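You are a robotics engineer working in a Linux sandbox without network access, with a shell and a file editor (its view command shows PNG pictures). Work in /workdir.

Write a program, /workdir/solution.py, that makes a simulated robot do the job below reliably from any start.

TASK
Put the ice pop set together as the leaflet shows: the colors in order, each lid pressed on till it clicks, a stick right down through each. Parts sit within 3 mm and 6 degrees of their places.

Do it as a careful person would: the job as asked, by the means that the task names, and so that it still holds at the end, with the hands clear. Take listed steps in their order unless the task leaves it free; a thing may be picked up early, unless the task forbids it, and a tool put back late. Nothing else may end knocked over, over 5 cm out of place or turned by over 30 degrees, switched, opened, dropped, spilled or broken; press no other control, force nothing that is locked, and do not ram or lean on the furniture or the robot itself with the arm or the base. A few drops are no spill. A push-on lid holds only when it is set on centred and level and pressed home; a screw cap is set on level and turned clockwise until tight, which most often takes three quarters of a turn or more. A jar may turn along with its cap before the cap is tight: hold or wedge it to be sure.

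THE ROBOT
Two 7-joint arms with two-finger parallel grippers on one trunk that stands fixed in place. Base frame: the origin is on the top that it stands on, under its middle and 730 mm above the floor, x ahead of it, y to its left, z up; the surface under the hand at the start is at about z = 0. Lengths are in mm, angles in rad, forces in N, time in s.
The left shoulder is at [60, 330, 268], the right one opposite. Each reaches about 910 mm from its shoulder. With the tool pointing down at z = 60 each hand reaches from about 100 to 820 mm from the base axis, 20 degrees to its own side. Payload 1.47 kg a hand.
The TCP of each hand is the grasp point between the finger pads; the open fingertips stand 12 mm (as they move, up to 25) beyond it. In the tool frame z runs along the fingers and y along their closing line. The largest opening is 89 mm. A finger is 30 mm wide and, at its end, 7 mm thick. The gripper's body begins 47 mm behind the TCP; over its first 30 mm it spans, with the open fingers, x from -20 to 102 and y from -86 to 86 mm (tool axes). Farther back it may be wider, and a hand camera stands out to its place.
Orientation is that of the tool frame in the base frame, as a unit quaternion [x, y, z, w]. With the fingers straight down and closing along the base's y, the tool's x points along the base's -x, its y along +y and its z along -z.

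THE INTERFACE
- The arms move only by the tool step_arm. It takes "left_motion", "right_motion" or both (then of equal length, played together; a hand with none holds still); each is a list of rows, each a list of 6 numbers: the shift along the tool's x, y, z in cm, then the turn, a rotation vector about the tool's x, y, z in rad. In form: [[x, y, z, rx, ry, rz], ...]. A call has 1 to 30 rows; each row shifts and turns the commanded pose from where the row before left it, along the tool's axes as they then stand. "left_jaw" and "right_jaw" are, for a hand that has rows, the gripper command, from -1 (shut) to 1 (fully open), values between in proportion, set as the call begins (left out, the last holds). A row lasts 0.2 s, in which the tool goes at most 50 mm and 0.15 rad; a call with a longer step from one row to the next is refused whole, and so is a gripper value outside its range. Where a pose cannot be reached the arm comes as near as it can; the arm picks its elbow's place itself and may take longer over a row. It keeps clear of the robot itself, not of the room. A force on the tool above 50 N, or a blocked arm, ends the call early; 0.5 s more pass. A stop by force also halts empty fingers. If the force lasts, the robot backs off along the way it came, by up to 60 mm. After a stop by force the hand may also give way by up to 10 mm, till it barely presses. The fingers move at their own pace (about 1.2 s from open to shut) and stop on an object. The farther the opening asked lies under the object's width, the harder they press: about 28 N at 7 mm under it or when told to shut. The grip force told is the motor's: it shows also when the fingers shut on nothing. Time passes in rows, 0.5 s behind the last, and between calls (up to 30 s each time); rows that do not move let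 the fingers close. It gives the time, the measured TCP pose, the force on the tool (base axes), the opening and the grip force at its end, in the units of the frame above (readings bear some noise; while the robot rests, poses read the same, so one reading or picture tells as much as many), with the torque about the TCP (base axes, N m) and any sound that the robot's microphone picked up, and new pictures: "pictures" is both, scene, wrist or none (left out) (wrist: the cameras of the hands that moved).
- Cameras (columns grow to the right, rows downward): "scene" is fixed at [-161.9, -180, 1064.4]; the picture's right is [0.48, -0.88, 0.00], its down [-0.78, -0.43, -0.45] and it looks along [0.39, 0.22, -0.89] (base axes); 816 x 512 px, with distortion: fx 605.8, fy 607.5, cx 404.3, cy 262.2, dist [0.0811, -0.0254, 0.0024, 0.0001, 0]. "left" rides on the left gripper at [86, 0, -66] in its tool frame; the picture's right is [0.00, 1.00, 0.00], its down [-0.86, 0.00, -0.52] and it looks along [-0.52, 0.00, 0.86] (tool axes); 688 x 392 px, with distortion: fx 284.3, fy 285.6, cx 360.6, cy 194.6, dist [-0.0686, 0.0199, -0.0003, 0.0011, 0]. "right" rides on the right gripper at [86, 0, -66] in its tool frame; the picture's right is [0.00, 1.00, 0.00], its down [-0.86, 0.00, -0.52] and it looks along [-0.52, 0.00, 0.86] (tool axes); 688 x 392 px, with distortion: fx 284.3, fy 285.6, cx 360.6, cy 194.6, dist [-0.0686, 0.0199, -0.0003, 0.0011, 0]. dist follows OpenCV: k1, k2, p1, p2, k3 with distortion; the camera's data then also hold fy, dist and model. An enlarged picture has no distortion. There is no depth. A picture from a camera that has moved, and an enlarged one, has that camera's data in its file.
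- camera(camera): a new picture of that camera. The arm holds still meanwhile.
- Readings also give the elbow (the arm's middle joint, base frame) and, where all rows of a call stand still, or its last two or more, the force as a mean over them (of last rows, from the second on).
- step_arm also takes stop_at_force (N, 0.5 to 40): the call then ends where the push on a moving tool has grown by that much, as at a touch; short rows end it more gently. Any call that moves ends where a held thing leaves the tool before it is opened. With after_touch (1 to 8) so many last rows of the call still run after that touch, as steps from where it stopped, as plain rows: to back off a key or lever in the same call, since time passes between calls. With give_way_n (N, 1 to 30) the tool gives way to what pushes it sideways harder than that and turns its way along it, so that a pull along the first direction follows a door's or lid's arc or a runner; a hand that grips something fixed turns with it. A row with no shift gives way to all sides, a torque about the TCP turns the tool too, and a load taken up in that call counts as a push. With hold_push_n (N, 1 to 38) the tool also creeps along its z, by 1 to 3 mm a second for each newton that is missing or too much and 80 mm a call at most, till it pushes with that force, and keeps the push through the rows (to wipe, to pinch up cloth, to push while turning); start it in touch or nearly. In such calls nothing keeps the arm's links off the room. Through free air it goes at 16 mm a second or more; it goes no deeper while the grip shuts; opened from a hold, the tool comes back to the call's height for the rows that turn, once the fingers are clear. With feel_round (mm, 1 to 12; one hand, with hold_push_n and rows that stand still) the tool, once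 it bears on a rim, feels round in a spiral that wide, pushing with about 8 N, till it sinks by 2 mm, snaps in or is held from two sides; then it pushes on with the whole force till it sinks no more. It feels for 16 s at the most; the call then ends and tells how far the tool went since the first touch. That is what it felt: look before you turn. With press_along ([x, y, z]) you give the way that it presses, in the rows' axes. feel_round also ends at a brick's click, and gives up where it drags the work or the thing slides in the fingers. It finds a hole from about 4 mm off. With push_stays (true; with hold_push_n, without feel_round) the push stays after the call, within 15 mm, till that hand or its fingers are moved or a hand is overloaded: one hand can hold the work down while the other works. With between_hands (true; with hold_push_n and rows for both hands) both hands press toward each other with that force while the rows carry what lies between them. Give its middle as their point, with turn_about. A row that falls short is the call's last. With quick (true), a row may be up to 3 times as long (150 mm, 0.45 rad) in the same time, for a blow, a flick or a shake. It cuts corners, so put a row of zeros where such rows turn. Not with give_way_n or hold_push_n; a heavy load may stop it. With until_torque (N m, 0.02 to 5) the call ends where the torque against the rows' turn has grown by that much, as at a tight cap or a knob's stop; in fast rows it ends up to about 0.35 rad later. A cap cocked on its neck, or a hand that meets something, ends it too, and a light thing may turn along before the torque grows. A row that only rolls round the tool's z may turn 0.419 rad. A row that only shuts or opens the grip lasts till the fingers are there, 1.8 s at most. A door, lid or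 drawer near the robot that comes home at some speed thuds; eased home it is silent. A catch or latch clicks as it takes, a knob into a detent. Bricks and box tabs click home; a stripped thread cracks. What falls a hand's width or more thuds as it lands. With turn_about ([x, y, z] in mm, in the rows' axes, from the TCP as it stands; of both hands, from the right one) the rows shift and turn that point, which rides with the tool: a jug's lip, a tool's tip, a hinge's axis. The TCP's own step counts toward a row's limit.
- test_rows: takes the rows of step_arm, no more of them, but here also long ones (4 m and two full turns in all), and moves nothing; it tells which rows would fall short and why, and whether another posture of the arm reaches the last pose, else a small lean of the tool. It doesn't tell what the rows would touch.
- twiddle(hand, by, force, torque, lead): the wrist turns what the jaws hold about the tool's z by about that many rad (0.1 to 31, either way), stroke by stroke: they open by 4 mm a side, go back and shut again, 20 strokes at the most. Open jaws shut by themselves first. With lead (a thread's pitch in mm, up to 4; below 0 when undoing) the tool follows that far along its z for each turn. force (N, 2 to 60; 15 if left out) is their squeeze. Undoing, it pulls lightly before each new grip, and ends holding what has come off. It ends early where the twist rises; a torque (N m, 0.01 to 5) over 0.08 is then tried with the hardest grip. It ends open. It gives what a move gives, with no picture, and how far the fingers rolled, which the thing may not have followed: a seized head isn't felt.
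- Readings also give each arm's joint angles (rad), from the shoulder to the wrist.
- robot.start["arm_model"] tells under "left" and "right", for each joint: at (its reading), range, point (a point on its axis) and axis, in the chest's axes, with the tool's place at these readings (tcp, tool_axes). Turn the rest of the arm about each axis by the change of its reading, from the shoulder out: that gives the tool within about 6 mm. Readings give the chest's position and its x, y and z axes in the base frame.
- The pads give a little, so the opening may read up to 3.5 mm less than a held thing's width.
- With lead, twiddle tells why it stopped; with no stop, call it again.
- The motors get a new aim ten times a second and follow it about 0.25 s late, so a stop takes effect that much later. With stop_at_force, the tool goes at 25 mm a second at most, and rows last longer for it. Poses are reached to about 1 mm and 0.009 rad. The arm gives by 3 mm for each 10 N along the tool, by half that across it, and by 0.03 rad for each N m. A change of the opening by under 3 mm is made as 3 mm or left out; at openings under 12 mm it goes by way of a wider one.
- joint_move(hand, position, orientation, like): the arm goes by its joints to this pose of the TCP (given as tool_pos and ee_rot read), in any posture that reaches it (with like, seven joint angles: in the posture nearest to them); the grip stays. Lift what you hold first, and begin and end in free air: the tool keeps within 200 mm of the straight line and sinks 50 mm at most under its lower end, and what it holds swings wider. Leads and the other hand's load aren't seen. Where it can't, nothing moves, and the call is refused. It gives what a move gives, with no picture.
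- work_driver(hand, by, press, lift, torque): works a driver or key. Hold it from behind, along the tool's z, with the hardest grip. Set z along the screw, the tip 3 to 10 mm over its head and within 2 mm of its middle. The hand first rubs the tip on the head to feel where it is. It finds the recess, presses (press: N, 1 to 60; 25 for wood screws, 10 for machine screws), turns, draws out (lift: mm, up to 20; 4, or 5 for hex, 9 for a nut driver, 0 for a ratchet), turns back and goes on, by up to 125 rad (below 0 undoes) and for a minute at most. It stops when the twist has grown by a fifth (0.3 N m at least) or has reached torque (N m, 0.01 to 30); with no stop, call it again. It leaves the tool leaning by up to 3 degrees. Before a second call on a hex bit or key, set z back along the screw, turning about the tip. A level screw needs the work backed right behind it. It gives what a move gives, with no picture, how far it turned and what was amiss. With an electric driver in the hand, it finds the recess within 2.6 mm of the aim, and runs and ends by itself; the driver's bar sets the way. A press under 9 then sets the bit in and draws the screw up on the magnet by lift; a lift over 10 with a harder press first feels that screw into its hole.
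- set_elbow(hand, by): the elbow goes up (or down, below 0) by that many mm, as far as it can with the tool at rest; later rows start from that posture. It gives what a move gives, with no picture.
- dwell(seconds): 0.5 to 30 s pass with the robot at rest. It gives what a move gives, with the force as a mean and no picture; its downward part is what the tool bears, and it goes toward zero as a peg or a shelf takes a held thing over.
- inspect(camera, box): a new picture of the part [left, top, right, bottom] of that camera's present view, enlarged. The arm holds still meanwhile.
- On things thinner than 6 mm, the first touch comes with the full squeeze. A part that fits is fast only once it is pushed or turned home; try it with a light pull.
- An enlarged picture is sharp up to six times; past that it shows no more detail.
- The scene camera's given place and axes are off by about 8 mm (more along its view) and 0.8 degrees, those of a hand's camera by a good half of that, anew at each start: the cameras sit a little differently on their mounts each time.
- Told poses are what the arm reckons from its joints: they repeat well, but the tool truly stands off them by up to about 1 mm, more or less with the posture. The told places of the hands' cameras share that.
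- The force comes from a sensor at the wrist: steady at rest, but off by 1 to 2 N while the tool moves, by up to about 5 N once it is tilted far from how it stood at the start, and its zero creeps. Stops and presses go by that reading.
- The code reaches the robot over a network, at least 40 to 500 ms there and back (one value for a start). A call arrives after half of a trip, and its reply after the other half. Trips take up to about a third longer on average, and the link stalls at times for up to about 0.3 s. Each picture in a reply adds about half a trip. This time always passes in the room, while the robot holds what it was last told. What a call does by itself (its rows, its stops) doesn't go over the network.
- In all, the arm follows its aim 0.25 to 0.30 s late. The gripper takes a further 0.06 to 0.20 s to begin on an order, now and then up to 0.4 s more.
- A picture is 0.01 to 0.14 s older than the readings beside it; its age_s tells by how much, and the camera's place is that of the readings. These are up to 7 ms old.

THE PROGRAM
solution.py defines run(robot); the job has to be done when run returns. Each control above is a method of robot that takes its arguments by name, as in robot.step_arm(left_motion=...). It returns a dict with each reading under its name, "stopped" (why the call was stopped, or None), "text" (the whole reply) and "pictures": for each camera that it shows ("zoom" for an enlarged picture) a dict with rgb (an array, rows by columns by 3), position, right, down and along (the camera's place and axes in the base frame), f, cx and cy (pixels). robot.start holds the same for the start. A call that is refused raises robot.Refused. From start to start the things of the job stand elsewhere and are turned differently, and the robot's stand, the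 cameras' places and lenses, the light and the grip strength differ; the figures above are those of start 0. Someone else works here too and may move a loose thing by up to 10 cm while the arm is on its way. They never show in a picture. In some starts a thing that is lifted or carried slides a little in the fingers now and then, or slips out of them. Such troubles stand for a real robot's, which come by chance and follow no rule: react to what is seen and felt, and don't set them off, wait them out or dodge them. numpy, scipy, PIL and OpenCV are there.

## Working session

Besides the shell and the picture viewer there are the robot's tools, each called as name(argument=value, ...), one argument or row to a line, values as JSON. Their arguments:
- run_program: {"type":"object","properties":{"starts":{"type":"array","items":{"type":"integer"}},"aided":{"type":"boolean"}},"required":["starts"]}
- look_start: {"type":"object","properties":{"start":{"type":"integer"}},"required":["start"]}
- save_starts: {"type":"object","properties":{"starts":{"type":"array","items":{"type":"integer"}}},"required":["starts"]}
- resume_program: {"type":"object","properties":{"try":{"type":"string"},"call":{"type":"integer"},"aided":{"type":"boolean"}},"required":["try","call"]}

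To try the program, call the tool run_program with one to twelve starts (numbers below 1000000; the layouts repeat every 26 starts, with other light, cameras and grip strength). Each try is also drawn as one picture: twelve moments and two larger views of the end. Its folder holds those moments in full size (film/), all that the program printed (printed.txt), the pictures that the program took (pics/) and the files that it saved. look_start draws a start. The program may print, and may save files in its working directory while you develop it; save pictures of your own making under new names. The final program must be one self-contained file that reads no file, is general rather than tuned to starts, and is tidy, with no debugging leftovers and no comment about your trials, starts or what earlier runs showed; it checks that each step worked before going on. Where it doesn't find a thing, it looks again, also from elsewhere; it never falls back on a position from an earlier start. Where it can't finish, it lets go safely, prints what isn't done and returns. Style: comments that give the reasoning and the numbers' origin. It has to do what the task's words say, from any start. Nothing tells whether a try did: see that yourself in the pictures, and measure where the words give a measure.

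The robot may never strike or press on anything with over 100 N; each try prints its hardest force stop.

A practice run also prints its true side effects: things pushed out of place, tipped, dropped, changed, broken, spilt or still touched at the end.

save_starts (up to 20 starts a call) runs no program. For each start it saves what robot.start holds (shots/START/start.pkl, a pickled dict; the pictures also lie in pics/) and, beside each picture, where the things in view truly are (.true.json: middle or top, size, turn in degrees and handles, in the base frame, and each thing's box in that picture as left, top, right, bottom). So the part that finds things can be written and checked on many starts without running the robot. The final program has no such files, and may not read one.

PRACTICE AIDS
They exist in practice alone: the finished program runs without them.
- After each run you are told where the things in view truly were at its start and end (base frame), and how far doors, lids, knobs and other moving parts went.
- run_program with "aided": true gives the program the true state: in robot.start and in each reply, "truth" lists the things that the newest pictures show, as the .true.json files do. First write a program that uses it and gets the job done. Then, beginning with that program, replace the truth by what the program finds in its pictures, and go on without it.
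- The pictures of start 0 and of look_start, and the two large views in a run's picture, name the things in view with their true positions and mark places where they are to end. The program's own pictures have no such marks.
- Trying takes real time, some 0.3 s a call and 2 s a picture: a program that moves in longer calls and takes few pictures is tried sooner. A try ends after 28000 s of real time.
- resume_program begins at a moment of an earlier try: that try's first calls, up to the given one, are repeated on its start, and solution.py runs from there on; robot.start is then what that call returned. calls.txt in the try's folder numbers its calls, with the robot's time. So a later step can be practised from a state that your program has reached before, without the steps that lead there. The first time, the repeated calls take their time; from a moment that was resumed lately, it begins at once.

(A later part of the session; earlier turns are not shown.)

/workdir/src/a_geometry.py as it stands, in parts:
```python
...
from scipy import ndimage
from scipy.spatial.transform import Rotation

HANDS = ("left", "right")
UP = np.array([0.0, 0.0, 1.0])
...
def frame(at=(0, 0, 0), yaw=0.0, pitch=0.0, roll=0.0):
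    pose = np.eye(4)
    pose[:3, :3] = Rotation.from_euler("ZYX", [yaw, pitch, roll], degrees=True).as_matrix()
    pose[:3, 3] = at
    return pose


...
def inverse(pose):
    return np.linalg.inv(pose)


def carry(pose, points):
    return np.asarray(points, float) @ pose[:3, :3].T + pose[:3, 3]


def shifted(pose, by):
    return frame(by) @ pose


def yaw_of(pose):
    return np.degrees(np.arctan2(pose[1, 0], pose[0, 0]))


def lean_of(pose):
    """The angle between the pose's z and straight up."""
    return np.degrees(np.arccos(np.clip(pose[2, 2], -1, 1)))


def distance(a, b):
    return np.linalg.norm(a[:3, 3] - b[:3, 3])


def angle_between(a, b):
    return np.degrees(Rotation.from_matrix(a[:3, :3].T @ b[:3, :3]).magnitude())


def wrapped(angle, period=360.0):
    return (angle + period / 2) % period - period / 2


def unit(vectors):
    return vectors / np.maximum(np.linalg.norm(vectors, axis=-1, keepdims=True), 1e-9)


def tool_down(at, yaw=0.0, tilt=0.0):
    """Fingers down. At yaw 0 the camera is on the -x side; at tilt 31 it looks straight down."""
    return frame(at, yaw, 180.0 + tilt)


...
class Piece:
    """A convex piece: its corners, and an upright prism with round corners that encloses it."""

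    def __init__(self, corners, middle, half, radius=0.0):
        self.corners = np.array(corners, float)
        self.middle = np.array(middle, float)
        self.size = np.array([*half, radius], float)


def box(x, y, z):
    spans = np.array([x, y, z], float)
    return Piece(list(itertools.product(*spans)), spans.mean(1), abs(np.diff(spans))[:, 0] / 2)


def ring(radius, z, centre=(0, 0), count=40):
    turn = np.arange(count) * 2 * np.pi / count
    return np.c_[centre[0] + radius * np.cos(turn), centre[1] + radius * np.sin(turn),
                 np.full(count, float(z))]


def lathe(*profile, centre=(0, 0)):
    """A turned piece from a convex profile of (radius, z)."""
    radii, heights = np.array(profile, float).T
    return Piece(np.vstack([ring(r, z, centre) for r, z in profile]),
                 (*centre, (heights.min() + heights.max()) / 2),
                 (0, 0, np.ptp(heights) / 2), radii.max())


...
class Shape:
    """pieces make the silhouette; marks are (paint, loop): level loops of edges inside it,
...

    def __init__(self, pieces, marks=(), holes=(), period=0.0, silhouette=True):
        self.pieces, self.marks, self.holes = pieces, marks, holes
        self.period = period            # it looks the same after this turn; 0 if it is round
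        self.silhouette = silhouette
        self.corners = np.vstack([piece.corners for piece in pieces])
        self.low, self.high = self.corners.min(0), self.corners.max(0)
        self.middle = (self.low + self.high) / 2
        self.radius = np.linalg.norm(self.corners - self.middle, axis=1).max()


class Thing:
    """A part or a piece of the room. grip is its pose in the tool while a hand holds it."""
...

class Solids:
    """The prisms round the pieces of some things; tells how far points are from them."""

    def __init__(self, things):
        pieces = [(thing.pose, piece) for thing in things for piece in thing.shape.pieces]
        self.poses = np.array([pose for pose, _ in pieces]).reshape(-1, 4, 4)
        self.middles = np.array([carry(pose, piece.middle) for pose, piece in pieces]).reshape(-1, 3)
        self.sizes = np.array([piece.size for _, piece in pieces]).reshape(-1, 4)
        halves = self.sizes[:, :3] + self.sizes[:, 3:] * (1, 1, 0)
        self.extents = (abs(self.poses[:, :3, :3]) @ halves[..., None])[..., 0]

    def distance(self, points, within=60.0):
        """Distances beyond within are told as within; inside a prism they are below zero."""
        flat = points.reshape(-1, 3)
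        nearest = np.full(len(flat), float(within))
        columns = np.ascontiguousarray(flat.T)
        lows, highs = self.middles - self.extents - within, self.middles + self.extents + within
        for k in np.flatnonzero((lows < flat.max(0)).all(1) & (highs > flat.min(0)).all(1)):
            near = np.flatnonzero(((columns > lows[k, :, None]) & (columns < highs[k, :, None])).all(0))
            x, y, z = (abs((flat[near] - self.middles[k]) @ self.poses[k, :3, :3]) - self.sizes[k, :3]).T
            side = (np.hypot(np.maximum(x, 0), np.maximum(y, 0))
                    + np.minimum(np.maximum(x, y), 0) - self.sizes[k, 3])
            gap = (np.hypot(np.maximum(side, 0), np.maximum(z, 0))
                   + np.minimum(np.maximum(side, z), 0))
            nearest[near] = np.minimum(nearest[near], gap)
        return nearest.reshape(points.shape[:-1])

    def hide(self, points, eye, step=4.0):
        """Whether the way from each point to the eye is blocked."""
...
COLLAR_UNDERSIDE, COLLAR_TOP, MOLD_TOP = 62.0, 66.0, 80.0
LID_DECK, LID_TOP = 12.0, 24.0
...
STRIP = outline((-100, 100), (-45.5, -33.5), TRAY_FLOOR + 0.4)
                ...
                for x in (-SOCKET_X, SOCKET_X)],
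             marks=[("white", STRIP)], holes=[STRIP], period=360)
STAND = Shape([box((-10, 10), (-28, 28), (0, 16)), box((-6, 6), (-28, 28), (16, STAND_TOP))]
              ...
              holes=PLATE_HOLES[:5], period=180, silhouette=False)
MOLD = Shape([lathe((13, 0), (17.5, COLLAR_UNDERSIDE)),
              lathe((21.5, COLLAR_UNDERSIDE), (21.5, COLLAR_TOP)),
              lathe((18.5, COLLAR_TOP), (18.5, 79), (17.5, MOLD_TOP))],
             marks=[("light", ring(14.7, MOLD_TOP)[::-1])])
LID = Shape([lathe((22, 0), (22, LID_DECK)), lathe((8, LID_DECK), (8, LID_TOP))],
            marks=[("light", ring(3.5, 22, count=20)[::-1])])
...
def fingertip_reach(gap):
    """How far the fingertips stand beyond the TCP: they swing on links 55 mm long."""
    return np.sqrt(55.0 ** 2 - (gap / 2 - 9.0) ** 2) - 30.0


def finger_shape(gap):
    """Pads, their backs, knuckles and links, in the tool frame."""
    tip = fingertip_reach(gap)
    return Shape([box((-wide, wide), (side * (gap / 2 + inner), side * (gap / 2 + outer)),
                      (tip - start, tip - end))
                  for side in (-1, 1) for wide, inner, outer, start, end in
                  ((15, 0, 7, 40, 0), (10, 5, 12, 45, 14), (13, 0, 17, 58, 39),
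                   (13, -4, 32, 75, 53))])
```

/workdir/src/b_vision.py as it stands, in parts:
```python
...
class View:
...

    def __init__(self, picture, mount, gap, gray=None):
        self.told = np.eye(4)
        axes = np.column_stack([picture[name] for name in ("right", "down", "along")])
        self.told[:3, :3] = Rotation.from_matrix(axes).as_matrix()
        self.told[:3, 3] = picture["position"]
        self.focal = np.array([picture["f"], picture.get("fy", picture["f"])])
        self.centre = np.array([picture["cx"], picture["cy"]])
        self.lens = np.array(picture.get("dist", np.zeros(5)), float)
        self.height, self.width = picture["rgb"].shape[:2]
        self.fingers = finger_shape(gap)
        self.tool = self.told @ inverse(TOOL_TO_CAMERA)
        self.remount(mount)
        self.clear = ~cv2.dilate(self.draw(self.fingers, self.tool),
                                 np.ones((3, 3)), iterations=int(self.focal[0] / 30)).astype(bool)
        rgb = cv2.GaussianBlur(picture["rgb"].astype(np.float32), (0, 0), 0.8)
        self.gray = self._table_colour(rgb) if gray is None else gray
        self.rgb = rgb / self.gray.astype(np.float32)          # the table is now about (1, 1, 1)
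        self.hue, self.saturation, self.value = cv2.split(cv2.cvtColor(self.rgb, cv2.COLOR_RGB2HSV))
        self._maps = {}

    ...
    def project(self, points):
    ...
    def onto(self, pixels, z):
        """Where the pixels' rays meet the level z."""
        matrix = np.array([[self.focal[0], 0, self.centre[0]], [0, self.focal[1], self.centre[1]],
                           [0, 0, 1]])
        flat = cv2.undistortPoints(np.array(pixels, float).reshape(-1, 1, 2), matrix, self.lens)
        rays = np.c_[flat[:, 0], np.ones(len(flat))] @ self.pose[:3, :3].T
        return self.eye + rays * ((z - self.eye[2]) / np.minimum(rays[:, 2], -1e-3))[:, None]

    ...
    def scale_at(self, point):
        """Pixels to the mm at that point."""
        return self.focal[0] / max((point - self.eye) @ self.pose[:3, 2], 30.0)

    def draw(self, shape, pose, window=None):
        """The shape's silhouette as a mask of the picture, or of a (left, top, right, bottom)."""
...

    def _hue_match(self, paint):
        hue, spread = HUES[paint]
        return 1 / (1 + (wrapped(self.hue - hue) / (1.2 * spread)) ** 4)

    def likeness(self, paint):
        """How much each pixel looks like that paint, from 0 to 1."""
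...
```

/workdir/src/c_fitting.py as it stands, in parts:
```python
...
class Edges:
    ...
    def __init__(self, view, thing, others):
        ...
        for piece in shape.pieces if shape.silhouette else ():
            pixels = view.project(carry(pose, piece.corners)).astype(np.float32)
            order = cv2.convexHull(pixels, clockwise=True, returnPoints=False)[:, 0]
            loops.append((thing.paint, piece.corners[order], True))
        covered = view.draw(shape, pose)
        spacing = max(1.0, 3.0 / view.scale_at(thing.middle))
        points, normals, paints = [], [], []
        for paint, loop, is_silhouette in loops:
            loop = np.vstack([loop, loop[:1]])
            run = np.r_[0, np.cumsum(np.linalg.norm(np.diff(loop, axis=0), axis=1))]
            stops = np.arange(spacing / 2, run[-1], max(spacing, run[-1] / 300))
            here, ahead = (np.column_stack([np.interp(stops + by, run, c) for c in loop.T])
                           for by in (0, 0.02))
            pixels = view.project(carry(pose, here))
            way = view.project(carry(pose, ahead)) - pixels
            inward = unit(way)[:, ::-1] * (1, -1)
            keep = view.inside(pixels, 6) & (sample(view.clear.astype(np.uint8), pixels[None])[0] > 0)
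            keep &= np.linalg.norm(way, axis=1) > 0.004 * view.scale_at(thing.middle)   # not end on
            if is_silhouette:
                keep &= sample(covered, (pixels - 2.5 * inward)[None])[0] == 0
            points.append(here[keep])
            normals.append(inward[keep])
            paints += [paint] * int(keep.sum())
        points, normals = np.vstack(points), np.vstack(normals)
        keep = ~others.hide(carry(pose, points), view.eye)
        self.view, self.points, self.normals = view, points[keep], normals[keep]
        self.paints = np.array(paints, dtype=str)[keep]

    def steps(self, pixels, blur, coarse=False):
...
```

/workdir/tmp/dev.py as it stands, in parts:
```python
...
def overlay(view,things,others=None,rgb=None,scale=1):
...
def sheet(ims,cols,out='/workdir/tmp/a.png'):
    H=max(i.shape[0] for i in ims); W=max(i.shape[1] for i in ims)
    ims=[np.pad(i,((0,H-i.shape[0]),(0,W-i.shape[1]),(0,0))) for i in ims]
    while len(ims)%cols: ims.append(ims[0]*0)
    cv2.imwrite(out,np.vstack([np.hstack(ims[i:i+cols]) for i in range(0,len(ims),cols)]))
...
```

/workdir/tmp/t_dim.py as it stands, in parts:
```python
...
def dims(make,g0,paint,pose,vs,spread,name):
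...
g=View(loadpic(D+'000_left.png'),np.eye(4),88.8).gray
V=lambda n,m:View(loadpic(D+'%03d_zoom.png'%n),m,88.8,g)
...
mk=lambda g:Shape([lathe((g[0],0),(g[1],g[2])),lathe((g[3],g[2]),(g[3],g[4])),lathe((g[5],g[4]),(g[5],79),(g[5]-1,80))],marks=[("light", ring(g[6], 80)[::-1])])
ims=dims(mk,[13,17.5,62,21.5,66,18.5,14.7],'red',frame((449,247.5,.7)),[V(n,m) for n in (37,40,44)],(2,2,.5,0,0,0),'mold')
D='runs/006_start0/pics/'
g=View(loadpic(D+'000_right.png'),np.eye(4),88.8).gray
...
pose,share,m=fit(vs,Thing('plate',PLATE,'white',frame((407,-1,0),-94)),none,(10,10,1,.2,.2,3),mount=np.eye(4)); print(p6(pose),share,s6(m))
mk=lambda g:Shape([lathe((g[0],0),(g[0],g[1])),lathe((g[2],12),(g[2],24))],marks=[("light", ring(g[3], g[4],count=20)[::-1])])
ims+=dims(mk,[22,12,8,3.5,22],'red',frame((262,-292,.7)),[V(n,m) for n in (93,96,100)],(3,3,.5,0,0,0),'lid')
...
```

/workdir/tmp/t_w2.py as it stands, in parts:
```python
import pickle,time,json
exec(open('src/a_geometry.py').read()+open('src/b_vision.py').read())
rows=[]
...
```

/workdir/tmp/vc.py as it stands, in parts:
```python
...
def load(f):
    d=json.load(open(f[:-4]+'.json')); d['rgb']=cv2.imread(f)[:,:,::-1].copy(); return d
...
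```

View /workdir/tmp/b.png

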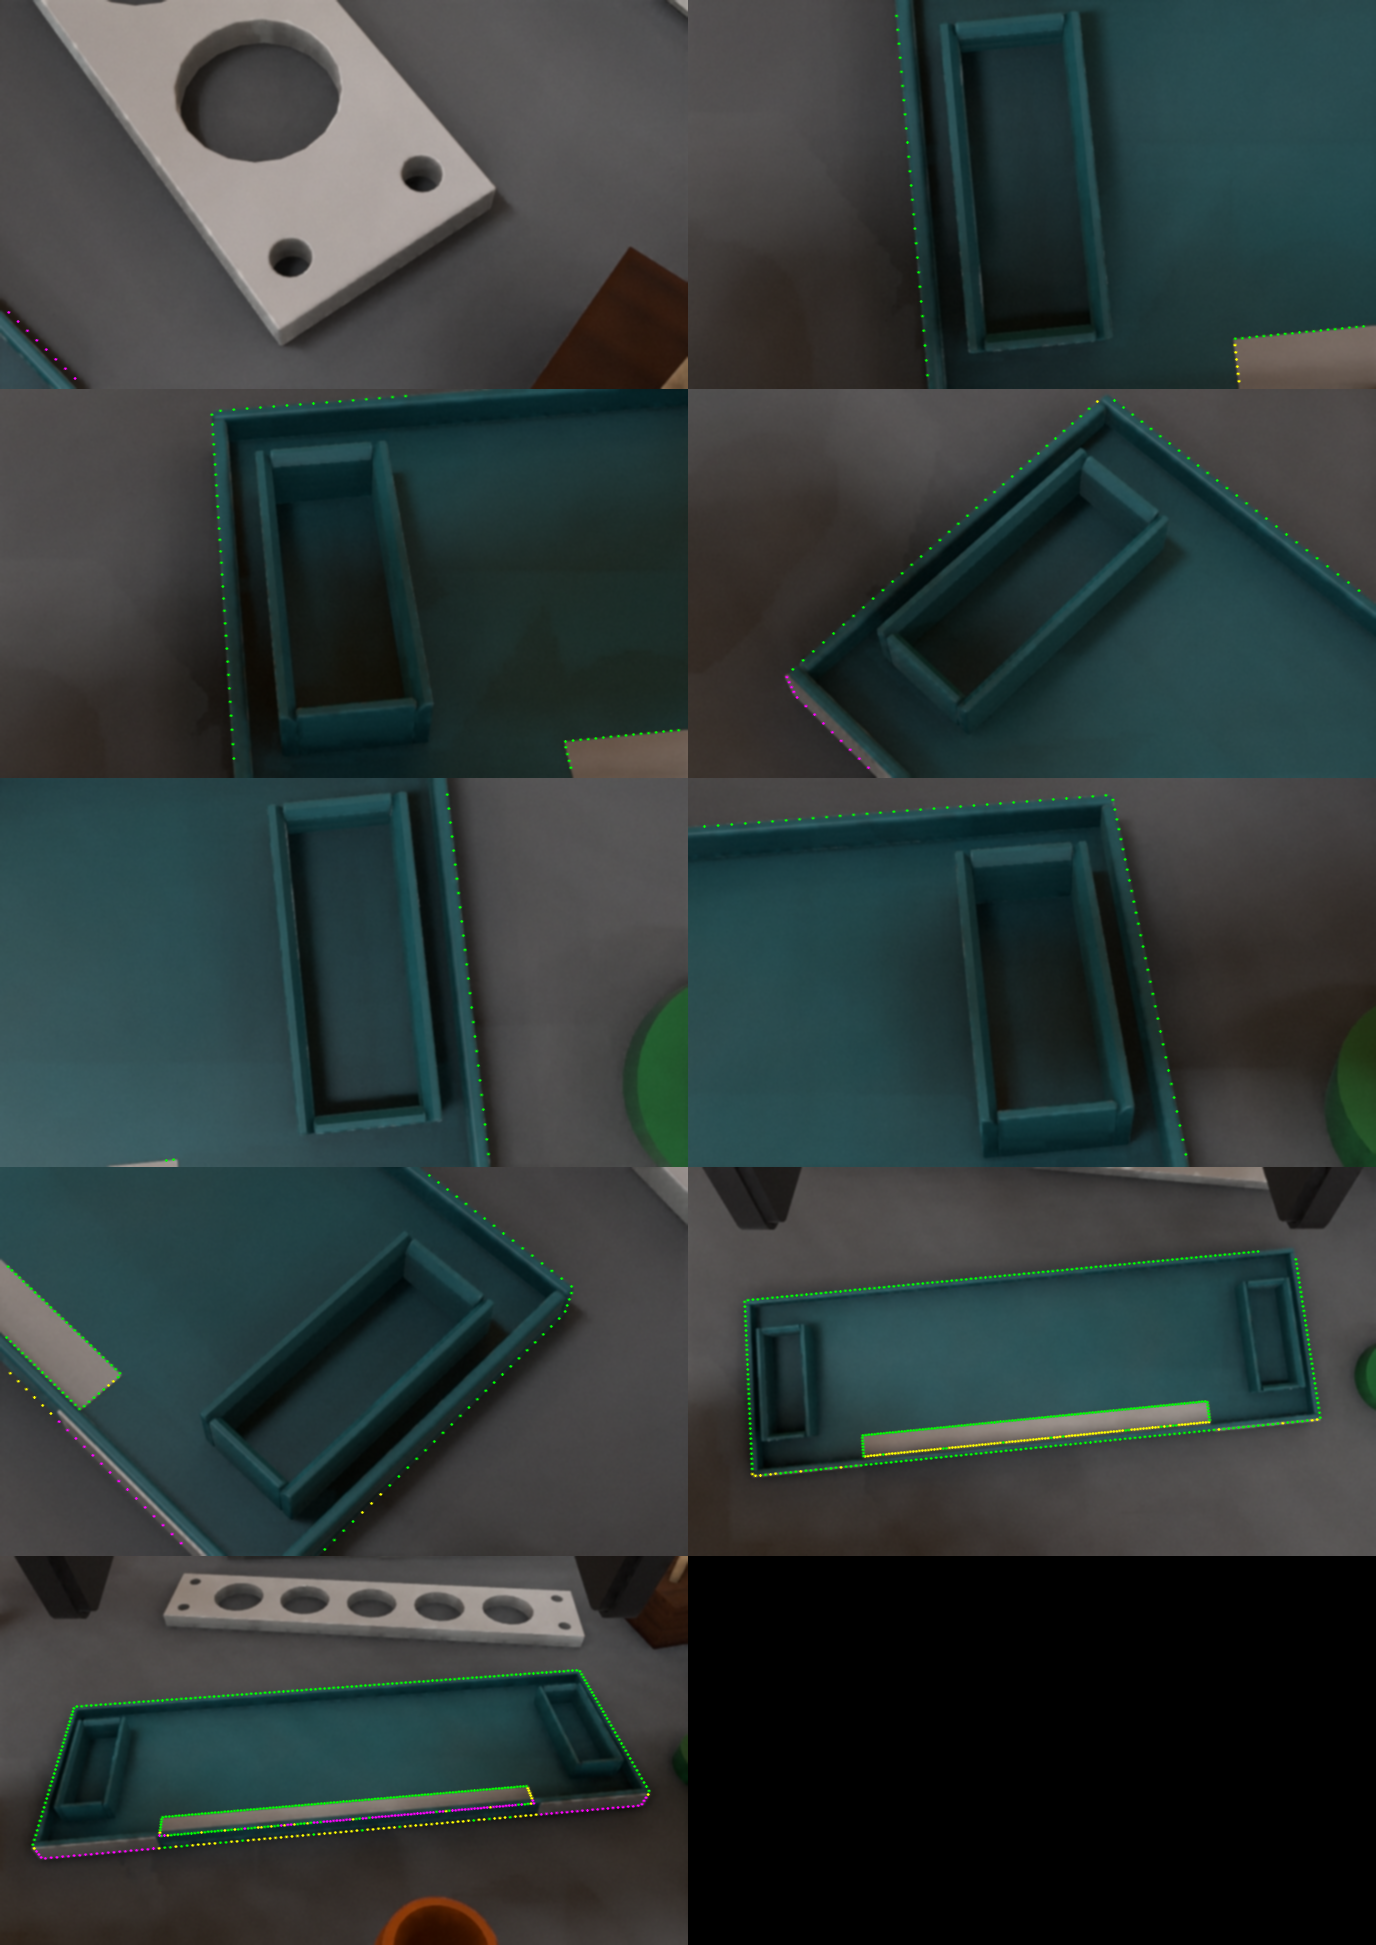

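```bash
cd /workdir && python - <<'E'
s=open('tmp/t_dim.py').read()
s=s[:s.index("mk=lambda g:Shape([lathe((g[0],0),(g[0],g[1]))")]
s=s.replace("(2,2,.5,0,0,0)","(2,2,0,0,0,0)")
s+='''
mk=lambda g:Shape([lathe((g[0],g[5]),(g[0],g[1])),lathe((g[2],12),(g[2],24))],marks=[("light", ring(g[3], g[4],count=20)[::-1])])
ims+=dims(mk,[22,14,8,3.5,22,0],'red',frame((262,-292,.7)),[V(n,m) for n in (93,96,100)],(3,3,0,0,0,0),'lid')
ims=ims[3:]
for k,n in enumerate((93,96,100)):
    v=V(n,m); im=ims[k][::-1,::-1].copy(); p=fit([v],Thing('l',mk([22,14,8,3.5,22,0]),'red',frame((262,-292,.7))),none,(3,3,0,0,0,0))[0]
    for r,z in ((8,24),(8,14),(5.5,24),(22,14)):
        for q in v.project(carry(p,ring(r,z))): cv2.circle(im,tuple(np.rint(q*16).astype(int)),12,(255,255,0),-1,cv2.LINE_AA,4)
    ims[k]=im[::-1,::-1]
for n in (103,107,110):
    v=V(n,m); ims.append(overlay(v,[Thing('s',STICK,'wood',frame((412+8*i,-280-35.1*i,5.7))) for i in range(-2,3)]))
sheet(ims,2)
'''
open('tmp/t_dim2.py','w').write(s)
E
python tmp/t_dim2.py | grep -v png
```

```text
mold [13.32 18.19 61.69 21.55 66.09 18.55 14.99] 0.18484086586540632 [array([449.08, 247.18,   0.7 ,  -0.  ]), array([449.35, 247.85,   0.7 ,  -0.  ]), array([450.76, 248.35,   0.7 ,   0.  ])]
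[405.08   1.33   0.84 -95.62   0.14   0.23] 0.98200715 [ 1.75 -1.84  1.65 -0.17 -0.3   0.43]
lid [22.2  12.47  8.    3.54 22.47  0.41] 0.23395955457937828 [array([ 262.51, -291.76,    0.7 ,    0.  ]), array([ 262.49, -291.92,    0.7 ,   -0.  ]), array([ 262.47, -292.3 ,    0.7 ,   -0.  ])]
```

View /workdir/tmp/a.png

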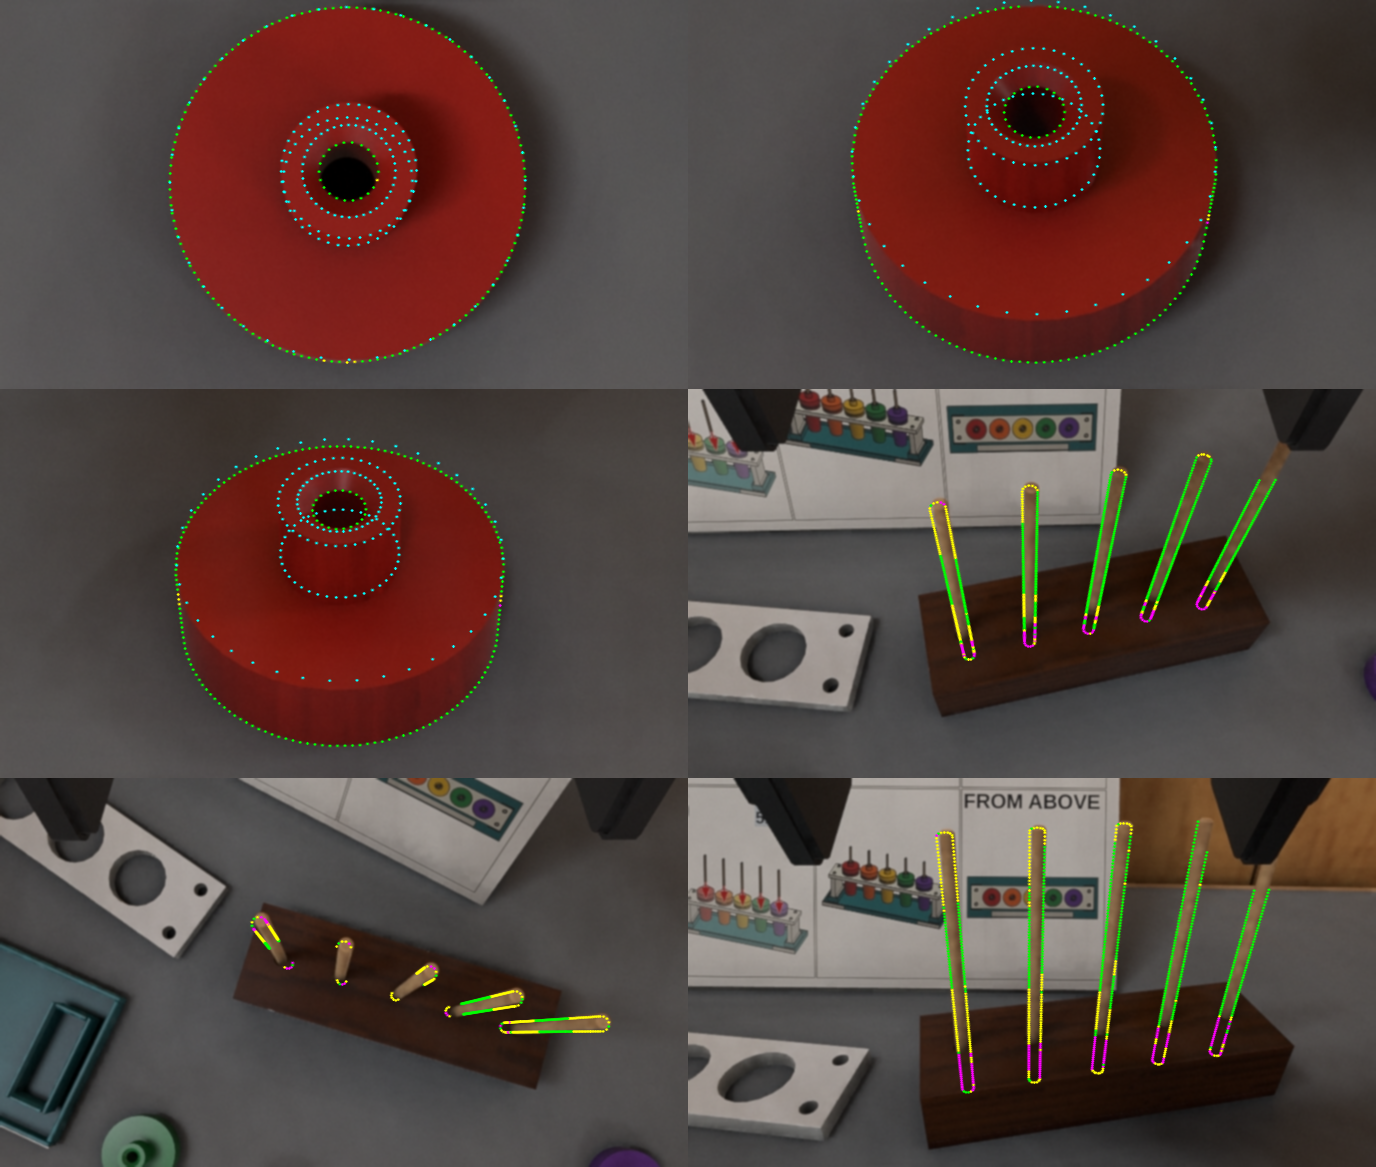

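```bash
cd /workdir && python - <<'E'
s=open('src/a_geometry.py').read()
s=s.replace('''    """A convex piece: its corners, and an upright prism with round corners that encloses it."""

    def __init__(self, corners, middle, half, radius=0.0):
        self.corners = np.array(corners, float)
        self.middle = np.array(middle, float)
        self.size = np.array([*half, radius], float)
''','''    """A convex piece: its corners, and what encloses it: a box of these half sizes, grown
    sideways by radius and then to all sides by padding."""

    def __init__(self, corners, middle, half, radius=0.0, padding=0.0):
        self.corners = np.array(corners, float)
        self.middle = np.array(middle, float)
        self.size = np.array([*half, radius, padding], float)
''')
s=s.replace("for _, piece in pieces]).reshape(-1, 4)","for _, piece in pieces]).reshape(-1, 5)")
s=s.replace("halves = self.sizes[:, :3] + self.sizes[:, 3:] * (1, 1, 0)","halves = self.sizes[:, :3] + self.sizes[:, 3:4] * (1, 1, 0) + self.sizes[:, 4:]")
s=s.replace("+ np.minimum(np.maximum(side, z), 0))\n            nearest","+ np.minimum(np.maximum(side, z), 0) - self.sizes[k, 4])\n            nearest")
s=s.replace('''    def __init__(self, pieces, marks=(), holes=(), period=0.0, silhouette=True):
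        self.pieces, self.marks, self.holes = pieces, marks, holes
        self.period = period            # it looks the same after this turn; 0 if it is round
        self.silhouette = silhouette
''','''    def __init__(self, pieces, marks=(), holes=(), period=0.0, silhouette=True, blind=None):
        self.pieces, self.marks, self.holes = pieces, marks, holes
        self.period = period            # it looks the same after this turn; 0 if it is round
        self.silhouette = silhouette    # whether its edges include the silhouette's
        self.blind = blind              # tells which edge points cannot be trusted
''')
s=s.replace('''class Solids:''','''def capsule(start, end, radius):
    """A thing with round ends between two points."""
    length = np.linalg.norm(np.subtract(end, start))
    ball = [(radius * np.cos(a), radius * np.sin(a)) for a in np.radians([0, 40, 75])]
    corners = [ring(r, z, count=10) for r, h in ball for z in (-h, length + h)]
    pose = frame(start)
    pose[:3, :3] = Rotation.align_vectors([np.subtract(end, start)], [UP])[0].as_matrix()
    piece = Piece(np.vstack(corners), (0, 0, length / 2), (0, 0, length / 2), padding=radius)
    return Thing("robot", Shape([piece]), pose=pose)


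class Solids:''')
s=s.replace('''             marks=[("white", STRIP)], holes=[STRIP], period=360)''','''             marks=[("white", STRIP)], holes=[STRIP], period=360,
             # The rim may hide the strip's outer edge, and white labels cover the wall beside it.
             blind=lambda p: (p[:, 1] < -43) & (p[:, 2] < 11) & ((p[:, 2] > 1) | (abs(p[:, 0]) > 96)))''')
s=s.replace("lathe((13, 0), (17.5, COLLAR_UNDERSIDE))","lathe((13.2, 0), (18.15, COLLAR_UNDERSIDE))").replace("ring(14.7, MOLD_TOP)","ring(14.95, MOLD_TOP)")
s=s.replace("lathe((22, 0), (22, LID_DECK))","lathe((22.15, 0), (22.15, LID_DECK))")
s=s[:s.index("def finger_shape(gap):")]+'''def finger_shape(gap):
    """Pads, their backs, knuckles and links, in the tool frame."""
    tip = fingertip_reach(gap)
    return Shape([box((-wide, wide), (side * (gap / 2 + inner), side * (gap / 2 + outer)),
                      (tip - start, tip - end))
                  for side in (-1, 1) for wide, inner, outer, start, end in
                  ((15, 0, 7, 40, 0), (10, 5, 12, 45, 14), (13, 0, 17, 58, 39),
                   (13, -4, 32, 75, 53))])
'''
open('src/a_geometry.py','w').write(s)
s=open('src/c_fitting.py').read()
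s=s.replace('''        keep = ~others.hide(carry(pose, points), view.eye)
''','''        keep = ~others.hide(carry(pose, points), view.eye)
        if shape.blind:
            keep &= ~shape.blind(points)
''')
s=s.replace('''            loop = np.vstack([loop, loop[:1]])
''','''            loop = np.vstack([loop, loop[:1]])
''')
open('src/c_fitting.py','w').write(s)
E
cat > src/d_finding.py <<'E'


# ---------------------------------------------------------------------------------------------
# Finding: patches of a part's paint suggest places, and its silhouette in all views decides
# ---------------------------------------------------------------------------------------------

def nudged(pose, forward, sideways, turn):
    """The pose slid over the table along its own heading, and turned on the spot."""
    base = frame((*pose[:2, 3], 0), yaw_of(pose))
    return base @ frame((forward, sideways, 0), turn) @ inverse(base) @ pose


class Search:
    """Looks for one thing in wide views. What the known things cover tells nothing either way."""

    def __init__(self, views, thing, known):
        self.thing = thing
        self.views = []
        for view in views:
            free = view.clear.copy()
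            for other in known + view.robot:
                if view.window(other):
                    free &= ~cv2.dilate(view.silhouette(other), np.ones((5, 5))).astype(bool)
            self.views.append((view, free, view.likeness(thing.paint) * free))

    def overlap(self, pose, views=None):
        """The share that silhouette and paint have in common, and in how many views it shows."""
        common = joint = shown = 0.0
        for view, free, paint in views or self.views:
            window = view.window(self.thing.at(pose), grow=0.2)
            if window:
                part = np.s_[window[1]:window[3], window[0]:window[2]]
                drawn = view.draw(self.thing.shape, pose, window) * free[part]
                whole = cv2.contourArea(cv2.convexHull(
                    view.project(carry(pose, self.thing.shape.corners)).astype(np.float32))) + 1
                common += (drawn * paint[part]).sum() / whole
                joint += np.maximum(drawn, paint[part]).sum() / whole
                shown += drawn.sum() / whole
        return common / (joint + 0.08), shown

    def guesses(self, rest):
        """One pose for each patch of paint of about the right size."""
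        shape = self.thing.shape
        middle = carry(rest, shape.middle)
        for entry in self.views:
            view, _, paint = entry
            patches = cv2.morphologyEx((paint > 0.5).astype(np.uint8), cv2.MORPH_CLOSE, np.ones((5, 5)))
            _, _, stats, centres = cv2.connectedComponentsWithStats(patches)
            for area, centre in zip(stats[1:, cv2.CC_STAT_AREA], centres[1:]):
                at = view.onto(centre, middle[2])[0]
                if (np.linalg.norm(at[:2]) < 1000
                        and 0.08 < area / (shape.radius * view.scale_at(at)) ** 2 < 6):
                    turns = np.arange(0, (shape.period or 180 * (lean_of(rest) > 45)) or 1, 15)
                    poses = [frame(at, turn) @ shifted(rest, -middle) for turn in turns]
                    yield max(poses, key=lambda pose: self.overlap(pose, [entry])[0])

    def polish(self, pose):
        radius = self.thing.shape.radius
        score = self.overlap(pose)[0]
        turns = self.thing.shape.period or lean_of(pose) > 45
        step = max(radius / 3, 12.0)
        while step > 1:
            moves = [(sign * step, 0, 0) for sign in (-1, 1)] + [(0, sign * step, 0) for sign in (-1, 1)]
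            if turns:
                moves += [(0, 0, sign * np.degrees(step / radius)) for sign in (-1, 1)]
            better, moved = max(((self.overlap(trial)[0], trial) for trial in
                                 (nudged(pose, *move) for move in moves)), key=lambda pair: pair[0])
            if better > score + 1e-3:
                score, pose = better, moved
            else:
                step /= 2
        return score, pose

    def best(self, rest, allowed, tries=4):
        """(overlap, pose) of the likeliest places of the thing lying as in rest, best first."""
        ranked = sorted(((self.overlap(pose)[0], pose) for pose in self.guesses(rest) if allowed(pose)),
                        key=lambda pair: -pair[0])
        found = []
        for score, pose in ranked:
            if len(found) < tries and score > 0.1 and all(
                    distance(pose, other) > 20 or angle_between(pose, other) > 30 for _, other in found):
                found.append(self.polish(pose))
        return sorted((pair for pair in found if allowed(pair[1])), key=lambda pair: -pair[0])
E
python - <<'E'
s=open('/workdir/src/b_vision.py').read()
s=s.replace('''    def __init__(self, picture, mount, gap, gray=None):
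''','''    def __init__(self, picture, mount, gap, gray=None, robot=()):
        self.robot = list(robot)        # the robot's own links as they stood, which may be in view
''')
s=s.replace('''    def _hue_match(self, paint):''','''    def silhouette(self, thing):
        return self.draw(thing.shape, thing.pose)

    def window(self, thing, grow=0.0):
        """(left, top, right, bottom) round the thing within the picture; None if out of view."""
        corners = carry(thing.pose, thing.shape.corners)
        if ((corners - self.eye) @ self.pose[:3, 2]).max() < 40:
            return None
        pixels = self.project(corners)
        margin = grow * np.ptp(pixels, axis=0).min() + 3
        low = np.maximum(pixels.min(0) - margin, 0).astype(int)
        high = np.minimum(pixels.max(0) + margin, (self.width, self.height)).astype(int)
        return (*low.tolist(), *high.tolist()) if (high - low > 4).all() else None

    def _hue_match(self, paint):''')
open('/workdir/src/b_vision.py','w').write(s)
E
cat > src/e_arms.py <<'E'


# ---------------------------------------------------------------------------------------------
# The arms: kinematics, clearance and ways through the room
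# ---------------------------------------------------------------------------------------------

JOINT_MARGIN = 0.06     # rad kept from each joint's ends, so that small corrections still fit
ROOM_MARGIN = 14.0      # what the arm's links keep from everything, over what the fingers keep
TRAVEL_MARGIN = 28.0    # on long moves, which the robot does not follow exactly

# The stand between the arms: the camera mast's bracket, its foot and its leaning pole.
MAST = [Thing("robot", Shape([box((-130, 74), (-29, 29), (55, 97)), lathe((50, 0), (50, 60))]),
              pose=np.eye(4)),
        capsule((5, 0, 95), (-190, 0, 700), 28)]
COLUMN = Shape([lathe((65, 0), (65, 20)), lathe((55, 20), (55, 200)), lathe((88, 200), (88, 325))])


def hand_balls(gap):
    """(x, y, z, radius) of balls that fill the hand, in the tool frame. All but the fingers
    are made larger than they are by part of the room's margin."""
    tip, half = fingertip_reach(gap), gap / 2
    balls = []
    for side in (-1, 1):
        balls += [(x, side * (half + 3.5), tip - back, 3.5)
                  for x in (-11.5, -4, 4, 11.5) for back in (3.5, 11, 19, 28)]
        balls += [(x, side * (half + 6), tip - back, 7) for x in (-6, 6) for back in (22, 34)]
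        balls += [(0, side * (half + 6), tip - 48, 16), (0, side * (half + 16), tip - 64, 20),
                  (0, side * max(half + 16, 45), -66, 26), (0, side * 34, -88, 36)]
    balls += [(0, 0, -70, 26), (-18, 0, -108, 44), (0, 0, -150, 50), (0, 0, -195, 52),
              (86, 0, -67, 24), (72, 0, -98, 22), (50, 0, -128, 24)]
    return np.array(balls, float)


def load_balls(shape, grip):
    """Balls that fill a held part, in the tool frame."""
    balls = []
    for piece in shape.pieces:
        half = piece.size[:3] + piece.size[3] * np.array([1, 1, 0])
        radius = max(half.min(), 8.0) if piece.size[3] == 0 else piece.size[3]
        spans = np.maximum(half - radius, 0)
        axes = [np.linspace(-span, span, 1 + int(np.ceil(2 * span / max(1.5 * radius, 15))))
                for span in spans]
        balls += [(*carry(grip, piece.middle + offset), radius) for offset in itertools.product(*axes)]
    return np.array(balls)


class Kinematics:
    """One arm's joints, for many postures at once."""

    # The links' radii round the lines between the joints; their housings stand out to one side.
    UPPER_ARM, ELBOW, FOREARM, WRIST = 80.0, 95.0, 65.0, 62.0

    def __init__(self, start, hand):
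        model = start["arm_model"][hand]
        chest = frame(start["chest position"])
        chest[:3, :3] = np.array(start["chest axes"]).T
        self.zero = np.array(model["at"])
        self.low, self.high = np.array(model["range"]).T + [[JOINT_MARGIN], [-JOINT_MARGIN]]
        self.points = carry(chest, model["point"])
        self.axes = unit(np.array(model["axis"]) @ chest[:3, :3].T)
        tool = frame(model["tcp"])
        tool[:3, :3] = Rotation.from_matrix(np.array(model["tool_axes"]).T).as_matrix()
        self.tool = chest @ tool
        self.shoulder = self.points[0]
        self.column = Thing("robot", COLUMN, pose=frame((*self.shoulder[:2], self.shoulder[2] - 268)))

    def forward(self, joints):
        """The tool's poses, and the joints' points and axes, for rows of joint angles."""
        joints = np.atleast_2d(joints)
        turn, shift = np.tile(np.eye(3), (len(joints), 1, 1)), np.zeros((len(joints), 3))
        points, axes = [], []
        for point, axis, angle in zip(self.points, self.axes, (joints - self.zero).T):
            points.append(turn @ point + shift)
            axes.append(turn @ axis)
            cross = np.cross(np.eye(3), axis)
            turn = turn @ (np.eye(3) + np.sin(angle)[:, None, None] * cross
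                           + (1 - np.cos(angle))[:, None, None] * (cross @ cross))
            shift = points[-1] - turn @ point
        poses = np.tile(np.eye(4), (len(joints), 1, 1))
        poses[:, :3, :3], poses[:, :3, 3] = turn, shift
        return poses @ self.tool, np.stack(points, 1), np.stack(axes, 1)

    def solve(self, targets):
        """Joint angles for tool poses, elbow up and in the arm's own upright plane, and whether
        each is reached within the joints' ranges."""
        targets = np.array(targets).reshape(-1, 4, 4)
        wrists = targets[:, :3, 3] - 247 * targets[:, :3, 2] - self.shoulder
        joints = np.tile([0, 0.1, 0, 1.8, 0, 1.2, 0], (len(targets), 1))
        joints[:, 0] = np.arctan2(wrists[:, 1], wrists[:, 0]) * np.sign(self.axes[0, 2])
        poses, _, axes = self.forward(joints)
        roll = poses[:, :3, :3].transpose(0, 2, 1) @ targets[:, :3, :3]
        joints[:, 6] = (np.arctan2(roll[:, 1, 0] - roll[:, 0, 1], roll[:, 0, 0] + roll[:, 1, 1])
                        * np.sign((axes[:, 6] * poses[:, :3, 2]).sum(1)))
        free = [0, 1, 3, 4, 5, 6]
        busy = np.arange(len(targets))
        for _ in range(25):
            poses, points, axes = self.forward(joints[busy])
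            error = np.c_[(targets[busy, :3, 3] - poses[:, :3, 3]) / 300,
                          np.cross(poses[:, :3, :3], targets[busy, :3, :3], axis=1).sum(2) / 2]
            slope = np.concatenate([np.cross(axes, poses[:, None, :3, 3] - points) / 300, axes], 2)[:, free]
            step = np.linalg.solve(slope @ slope.transpose(0, 2, 1) + 1e-3 * np.eye(6),
                                   slope @ error[..., None])[..., 0]
            joints[np.ix_(busy, free)] += step / np.maximum(abs(step).max(1, keepdims=True) / 0.4, 1)
            busy = busy[abs(error).max(1) > 5e-4]
            if not len(busy):
                break
        joints[:, [0, 6]] = wrapped(joints[:, [0, 6]], 2 * np.pi)
        reached = ((joints > self.low) & (joints < self.high)).all(1) & (joints[:, 3] > 0.55)   # not stretched out
        reached[busy] = False
        return joints, reached

    def skeleton(self, joints):
        """Tool poses, and the line from the shoulder over the elbow to the flange."""
        poses, points, axes = self.forward(joints)
        away = unit(((points[:, 4] - points[:, 3]) * axes[:, 4]).sum(1, keepdims=True) * axes[:, 4])
        return poses, np.stack([points[:, 1], points[:, 2], points[:, 3], points[:, 4] - 250 * away,
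                                points[:, 4], poses[:, :3, 3] - 235 * poses[:, :3, 2]], 1)

    def links(self, joints):
        """The arm and its hand as things."""
        (pose,), (line,) = self.skeleton(joints)
        return [self.column, capsule(line[0], line[1], self.UPPER_ARM),
                capsule(line[2], line[3], self.ELBOW - 15), capsule(line[3], line[4], self.FOREARM),
                capsule(line[4], line[5], self.WRIST), capsule(line[5], carry(pose, (0, 0, -60)), 75),
                capsule(*carry(pose, [(86, 0, -67), (0, 0, 0)]), 35)]


class Room:
    """What one arm has to keep clear of, with the hand open by gap and these balls as its load."""

    def __init__(self, kinematics, things, walls, gap, load=()):
        self.kinematics, self.walls = kinematics, walls
        self.solids, self.column = Solids(things), Solids([kinematics.column])
        self.balls = np.vstack([hand_balls(gap), np.reshape(load, (-1, 4))])

    def clearance(self, joints, table=True):
        """The least distance in each posture, in mm."""
        kin = self.kinematics
        poses, line = kin.skeleton(joints)
        hand = self.balls[:, :3] @ poses[:, :3, :3].transpose(0, 2, 1) + poses[:, None, :3, 3]
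        links = [(0, 1, 0.4, kin.UPPER_ARM), (0, 1, 0.7, kin.UPPER_ARM), (0, 1, 1, kin.UPPER_ARM),
                 (2, 3, 0, kin.ELBOW), (2, 3, 1, kin.FOREARM), (3, 4, 0.33, kin.FOREARM),
                 (3, 4, 0.67, kin.FOREARM), (4, 5, 0, kin.WRIST), (4, 5, 1, kin.WRIST)]
        arm = np.stack([line[:, a] + share * (line[:, b] - line[:, a]) for a, b, share, _ in links], 1)
        centres = np.concatenate([arm, hand], 1)
        radii = np.r_[[link[3] + ROOM_MARGIN for link in links], self.balls[:, 3]]
        gaps = np.empty(centres.shape[:2])
        for group in (radii > 30, radii <= 30):
            gaps[:, group] = self.solids.distance(centres[:, group], radii[group].max() + 40)
        gaps -= radii
        for normal, place in self.walls:
            gaps = np.minimum(gaps, place - ROOM_MARGIN - centres @ normal - radii)
        if table:
            gaps = np.minimum(gaps, centres[..., 2] - radii)
        upper = line[:, 1:2] - line[:, :1]
        share = np.clip(((hand - line[:, :1]) * upper).sum(2) / (upper ** 2).sum(2), 0, 1)
        own = np.minimum(np.linalg.norm(hand - line[:, :1] - share[..., None] * upper, axis=2) - 60,
                         self.column.distance(hand, 100)) - self.balls[:, 3]
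        return np.minimum(np.minimum(gaps.min(1), own.min(1)), 40.0)

    def way(self, start, goal, attempt=0):
        """Postures to pass on the way from start to goal, each reached from the last by turning
        the joints evenly; None if there is no such way. It is the shortest way through a net
        of postures above and around the two, whose links are tested as they are needed."""
        kin = self.kinematics
        ends = self.clearance([start, goal])
        targets = []
        for pose in kin.forward([start, goal])[0]:
            outward = unit((pose[:3, 3] - kin.shoulder) * (1, 1, 0))
            targets += [shifted(pose, rise * UP + out * outward)
                        for rise in (0, 60, 130, 220) for out in (0, -70, 70) if rise or out]
        near, reached = kin.solve(targets)
        nodes = [start, goal, *near[reached]]
        high = kin.solve([tool_down(kin.shoulder + (radius, 0, z - kin.shoulder[2]), 180)
                          for radius, z in ((290, 330), (400, 300), (330, 440))])[0]
        for share, roll, posture in itertools.product((0, 0.25, 0.5, 0.75, 1), (0, 0.5, 1), high):
            nodes.append(np.r_[start[0] + start[2] + share * (goal[0] - start[0] - start[2]),
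                               posture[1:6], start[6] + roll * (goal[6] - start[6])])
        nodes = np.array(nodes)
        lengths = np.linalg.norm((nodes[:, None] - nodes) * (1, 1, 0.7, 0.8, 0.4, 0.4, 0.25), axis=2) + 0.25
        if attempt:
            lengths *= 1 + np.random.default_rng(attempt).random(lengths.shape)
            lengths[0, 1] = np.inf
        margin = TRAVEL_MARGIN if attempt < 2 else TRAVEL_MARGIN / 2
        tight = 2 + np.flatnonzero(self.clearance(nodes[2:]) < min(margin, ends.min()))
        lengths[tight] = lengths[:, tight] = np.inf
        tested = set()
        for _ in range(250):
            costs, before = dijkstra(np.where(np.isfinite(lengths), lengths, 0), indices=0,
                                     return_predecessors=True)
            if not np.isfinite(costs[1]):
                return None
            chain = [1]
            while chain[0]:
                chain.insert(0, before[chain[0]])
            for a, b in zip(chain, chain[1:]):
                if (a, b) not in tested:
                    share = np.linspace(0, 1, 6 + int(abs(nodes[b] - nodes[a]).max() / 0.06))
                    postures = nodes[a] + share[:, None] * (nodes[b] - nodes[a])
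                    # Near its two ends the way may be as tight as they are.
                    places = kin.forward(np.vstack([start, goal, postures]))[0][:, :3, 3]
                    away = np.linalg.norm(places[2:, None] - places[:2], axis=2)
                    need = np.minimum((ends - 3 + 0.1 * away).min(1), margin)
                    if (self.clearance(postures) < need).any():
                        lengths[a, b] = np.inf
                        break
                    tested.add((a, b))
            else:
                return list(nodes[chain[1:]])
        return None
E
sed -i 's/^from scipy.spatial.transform import Rotation/from scipy.sparse.csgraph import dijkstra\nfrom scipy.spatial.transform import Rotation/' src/a_geometry.py
cat > tmp/t_kin.py <<'E'
exec(open('tmp/dev.py').read())
d=pickle.load(open('shots/0/start.pkl','rb'))
for h in HANDS:
    k=Kinematics(d,h)
    print(k.skeleton(np.zeros(7))[1], k.forward(d[h+'_joint angles'])[0][0,:3,3],d[h+'_tool_pos'])
    for tilt in (0,15,30,-15,-30):
      for z in (30,100,200,340):
        rs=np.arange(60,900,10); T=[tool_down(k.shoulder*(1,1,0)+(r,0,z),180,tilt) for r in rs]
        t=time.time(); q,ok=k.solve(T); c=Room(k,[],[],40).clearance(q,False); g=ok&(c>0)
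        print(h,tilt,z,rs[ok].min(),rs[g].min(),rs[ok].max(),ok.sum(),q[g][0],round(time.time()-t,3))
    break
E
python tmp/t_kin.py
```

```text
[[[ 60.   330.   268.  ]
  [ 60.04 330.   561.02]
  [112.49 329.98 561.07]
  [ 34.95 330.02 653.64]
  [ 34.95 330.01 903.64]
  [-40.97 330.01 915.47]]] [441.66 340.98 242.46] [441.9, 340.8, 242.6]
left 0 30 230 230 720 50 [ 0.   -0.35  0.    3.09  0.    0.41 -0.  ] 0.014
left 0 100 210 210 710 51 [ 0.   -0.82  0.    3.09  0.    0.88  0.  ] 0.013
left 0 200 60 160 690 64 [ 0.   -1.27  0.    2.94  0.    1.47  0.  ] 0.014
left 0 340 60 100 630 58 [ 0.   -1.31  0.    2.52  0.    1.93  0.  ] 0.014
left 15 30 290 290 780 50 [ 0.   -0.17  0.    3.09  0.   -0.04 -0.  ] 0.014
left 15 100 290 290 780 50 [ 0.   -0.59  0.    3.07  0.    0.4   0.  ] 0.014
left 15 200 160 180 760 61 [ 0.   -1.58  0.    3.08 -0.    1.38  0.  ] 0.013
left 15 340 70 100 710 65 [ 0.   -1.58  0.    2.62 -0.    1.84  0.  ] 0.014
left 30 30 330 330 830 51 [ 0.    0.12  0.    3.09  0.   -0.59  0.  ] 0.013
left 30 100 350 350 830 49 [ 0.   -0.32  0.    3.07 -0.   -0.13  0.  ] 0.013
left 30 200 300 300 820 53 [ 0.   -1.07  0.    3.09 -0.    0.6   0.  ] 0.013
left 30 340 130 130 780 66 [ 0.   -1.78  0.    2.75 -0.    1.65  0.  ] 0.013
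left -15 30 160 160 650 50 [ 0.   -0.44  0.    3.1   0.    0.74 -0.  ] 0.013
left -15 100 140 140 650 52 [ 0.   -0.88  0.    3.08  0.    1.21  0.  ] 0.013
left -15 200 60 130 620 57 [ 0.   -1.06  0.    2.85  0.    1.62  0.  ] 0.013
left -15 340 60 110 560 51 [ 0.   -1.03  0.    2.43  0.    2.    0.  ] 0.013
left -30 30 100 100 580 49 [ 0.   -0.37  0.    3.08  0.    0.96 -0.  ] 0.014
left -30 100 70 100 580 52 [ 0.   -0.69  0.    3.01  0.    1.35  0.  ] 0.014
left -30 200 60 110 560 51 [ 0.   -0.82  0.    2.77  0.    1.72  0.  ] 0.013
left -30 340 60 110 500 45 [ 0.   -0.8   0.    2.36  0.    2.11  0.  ] 0.012
```

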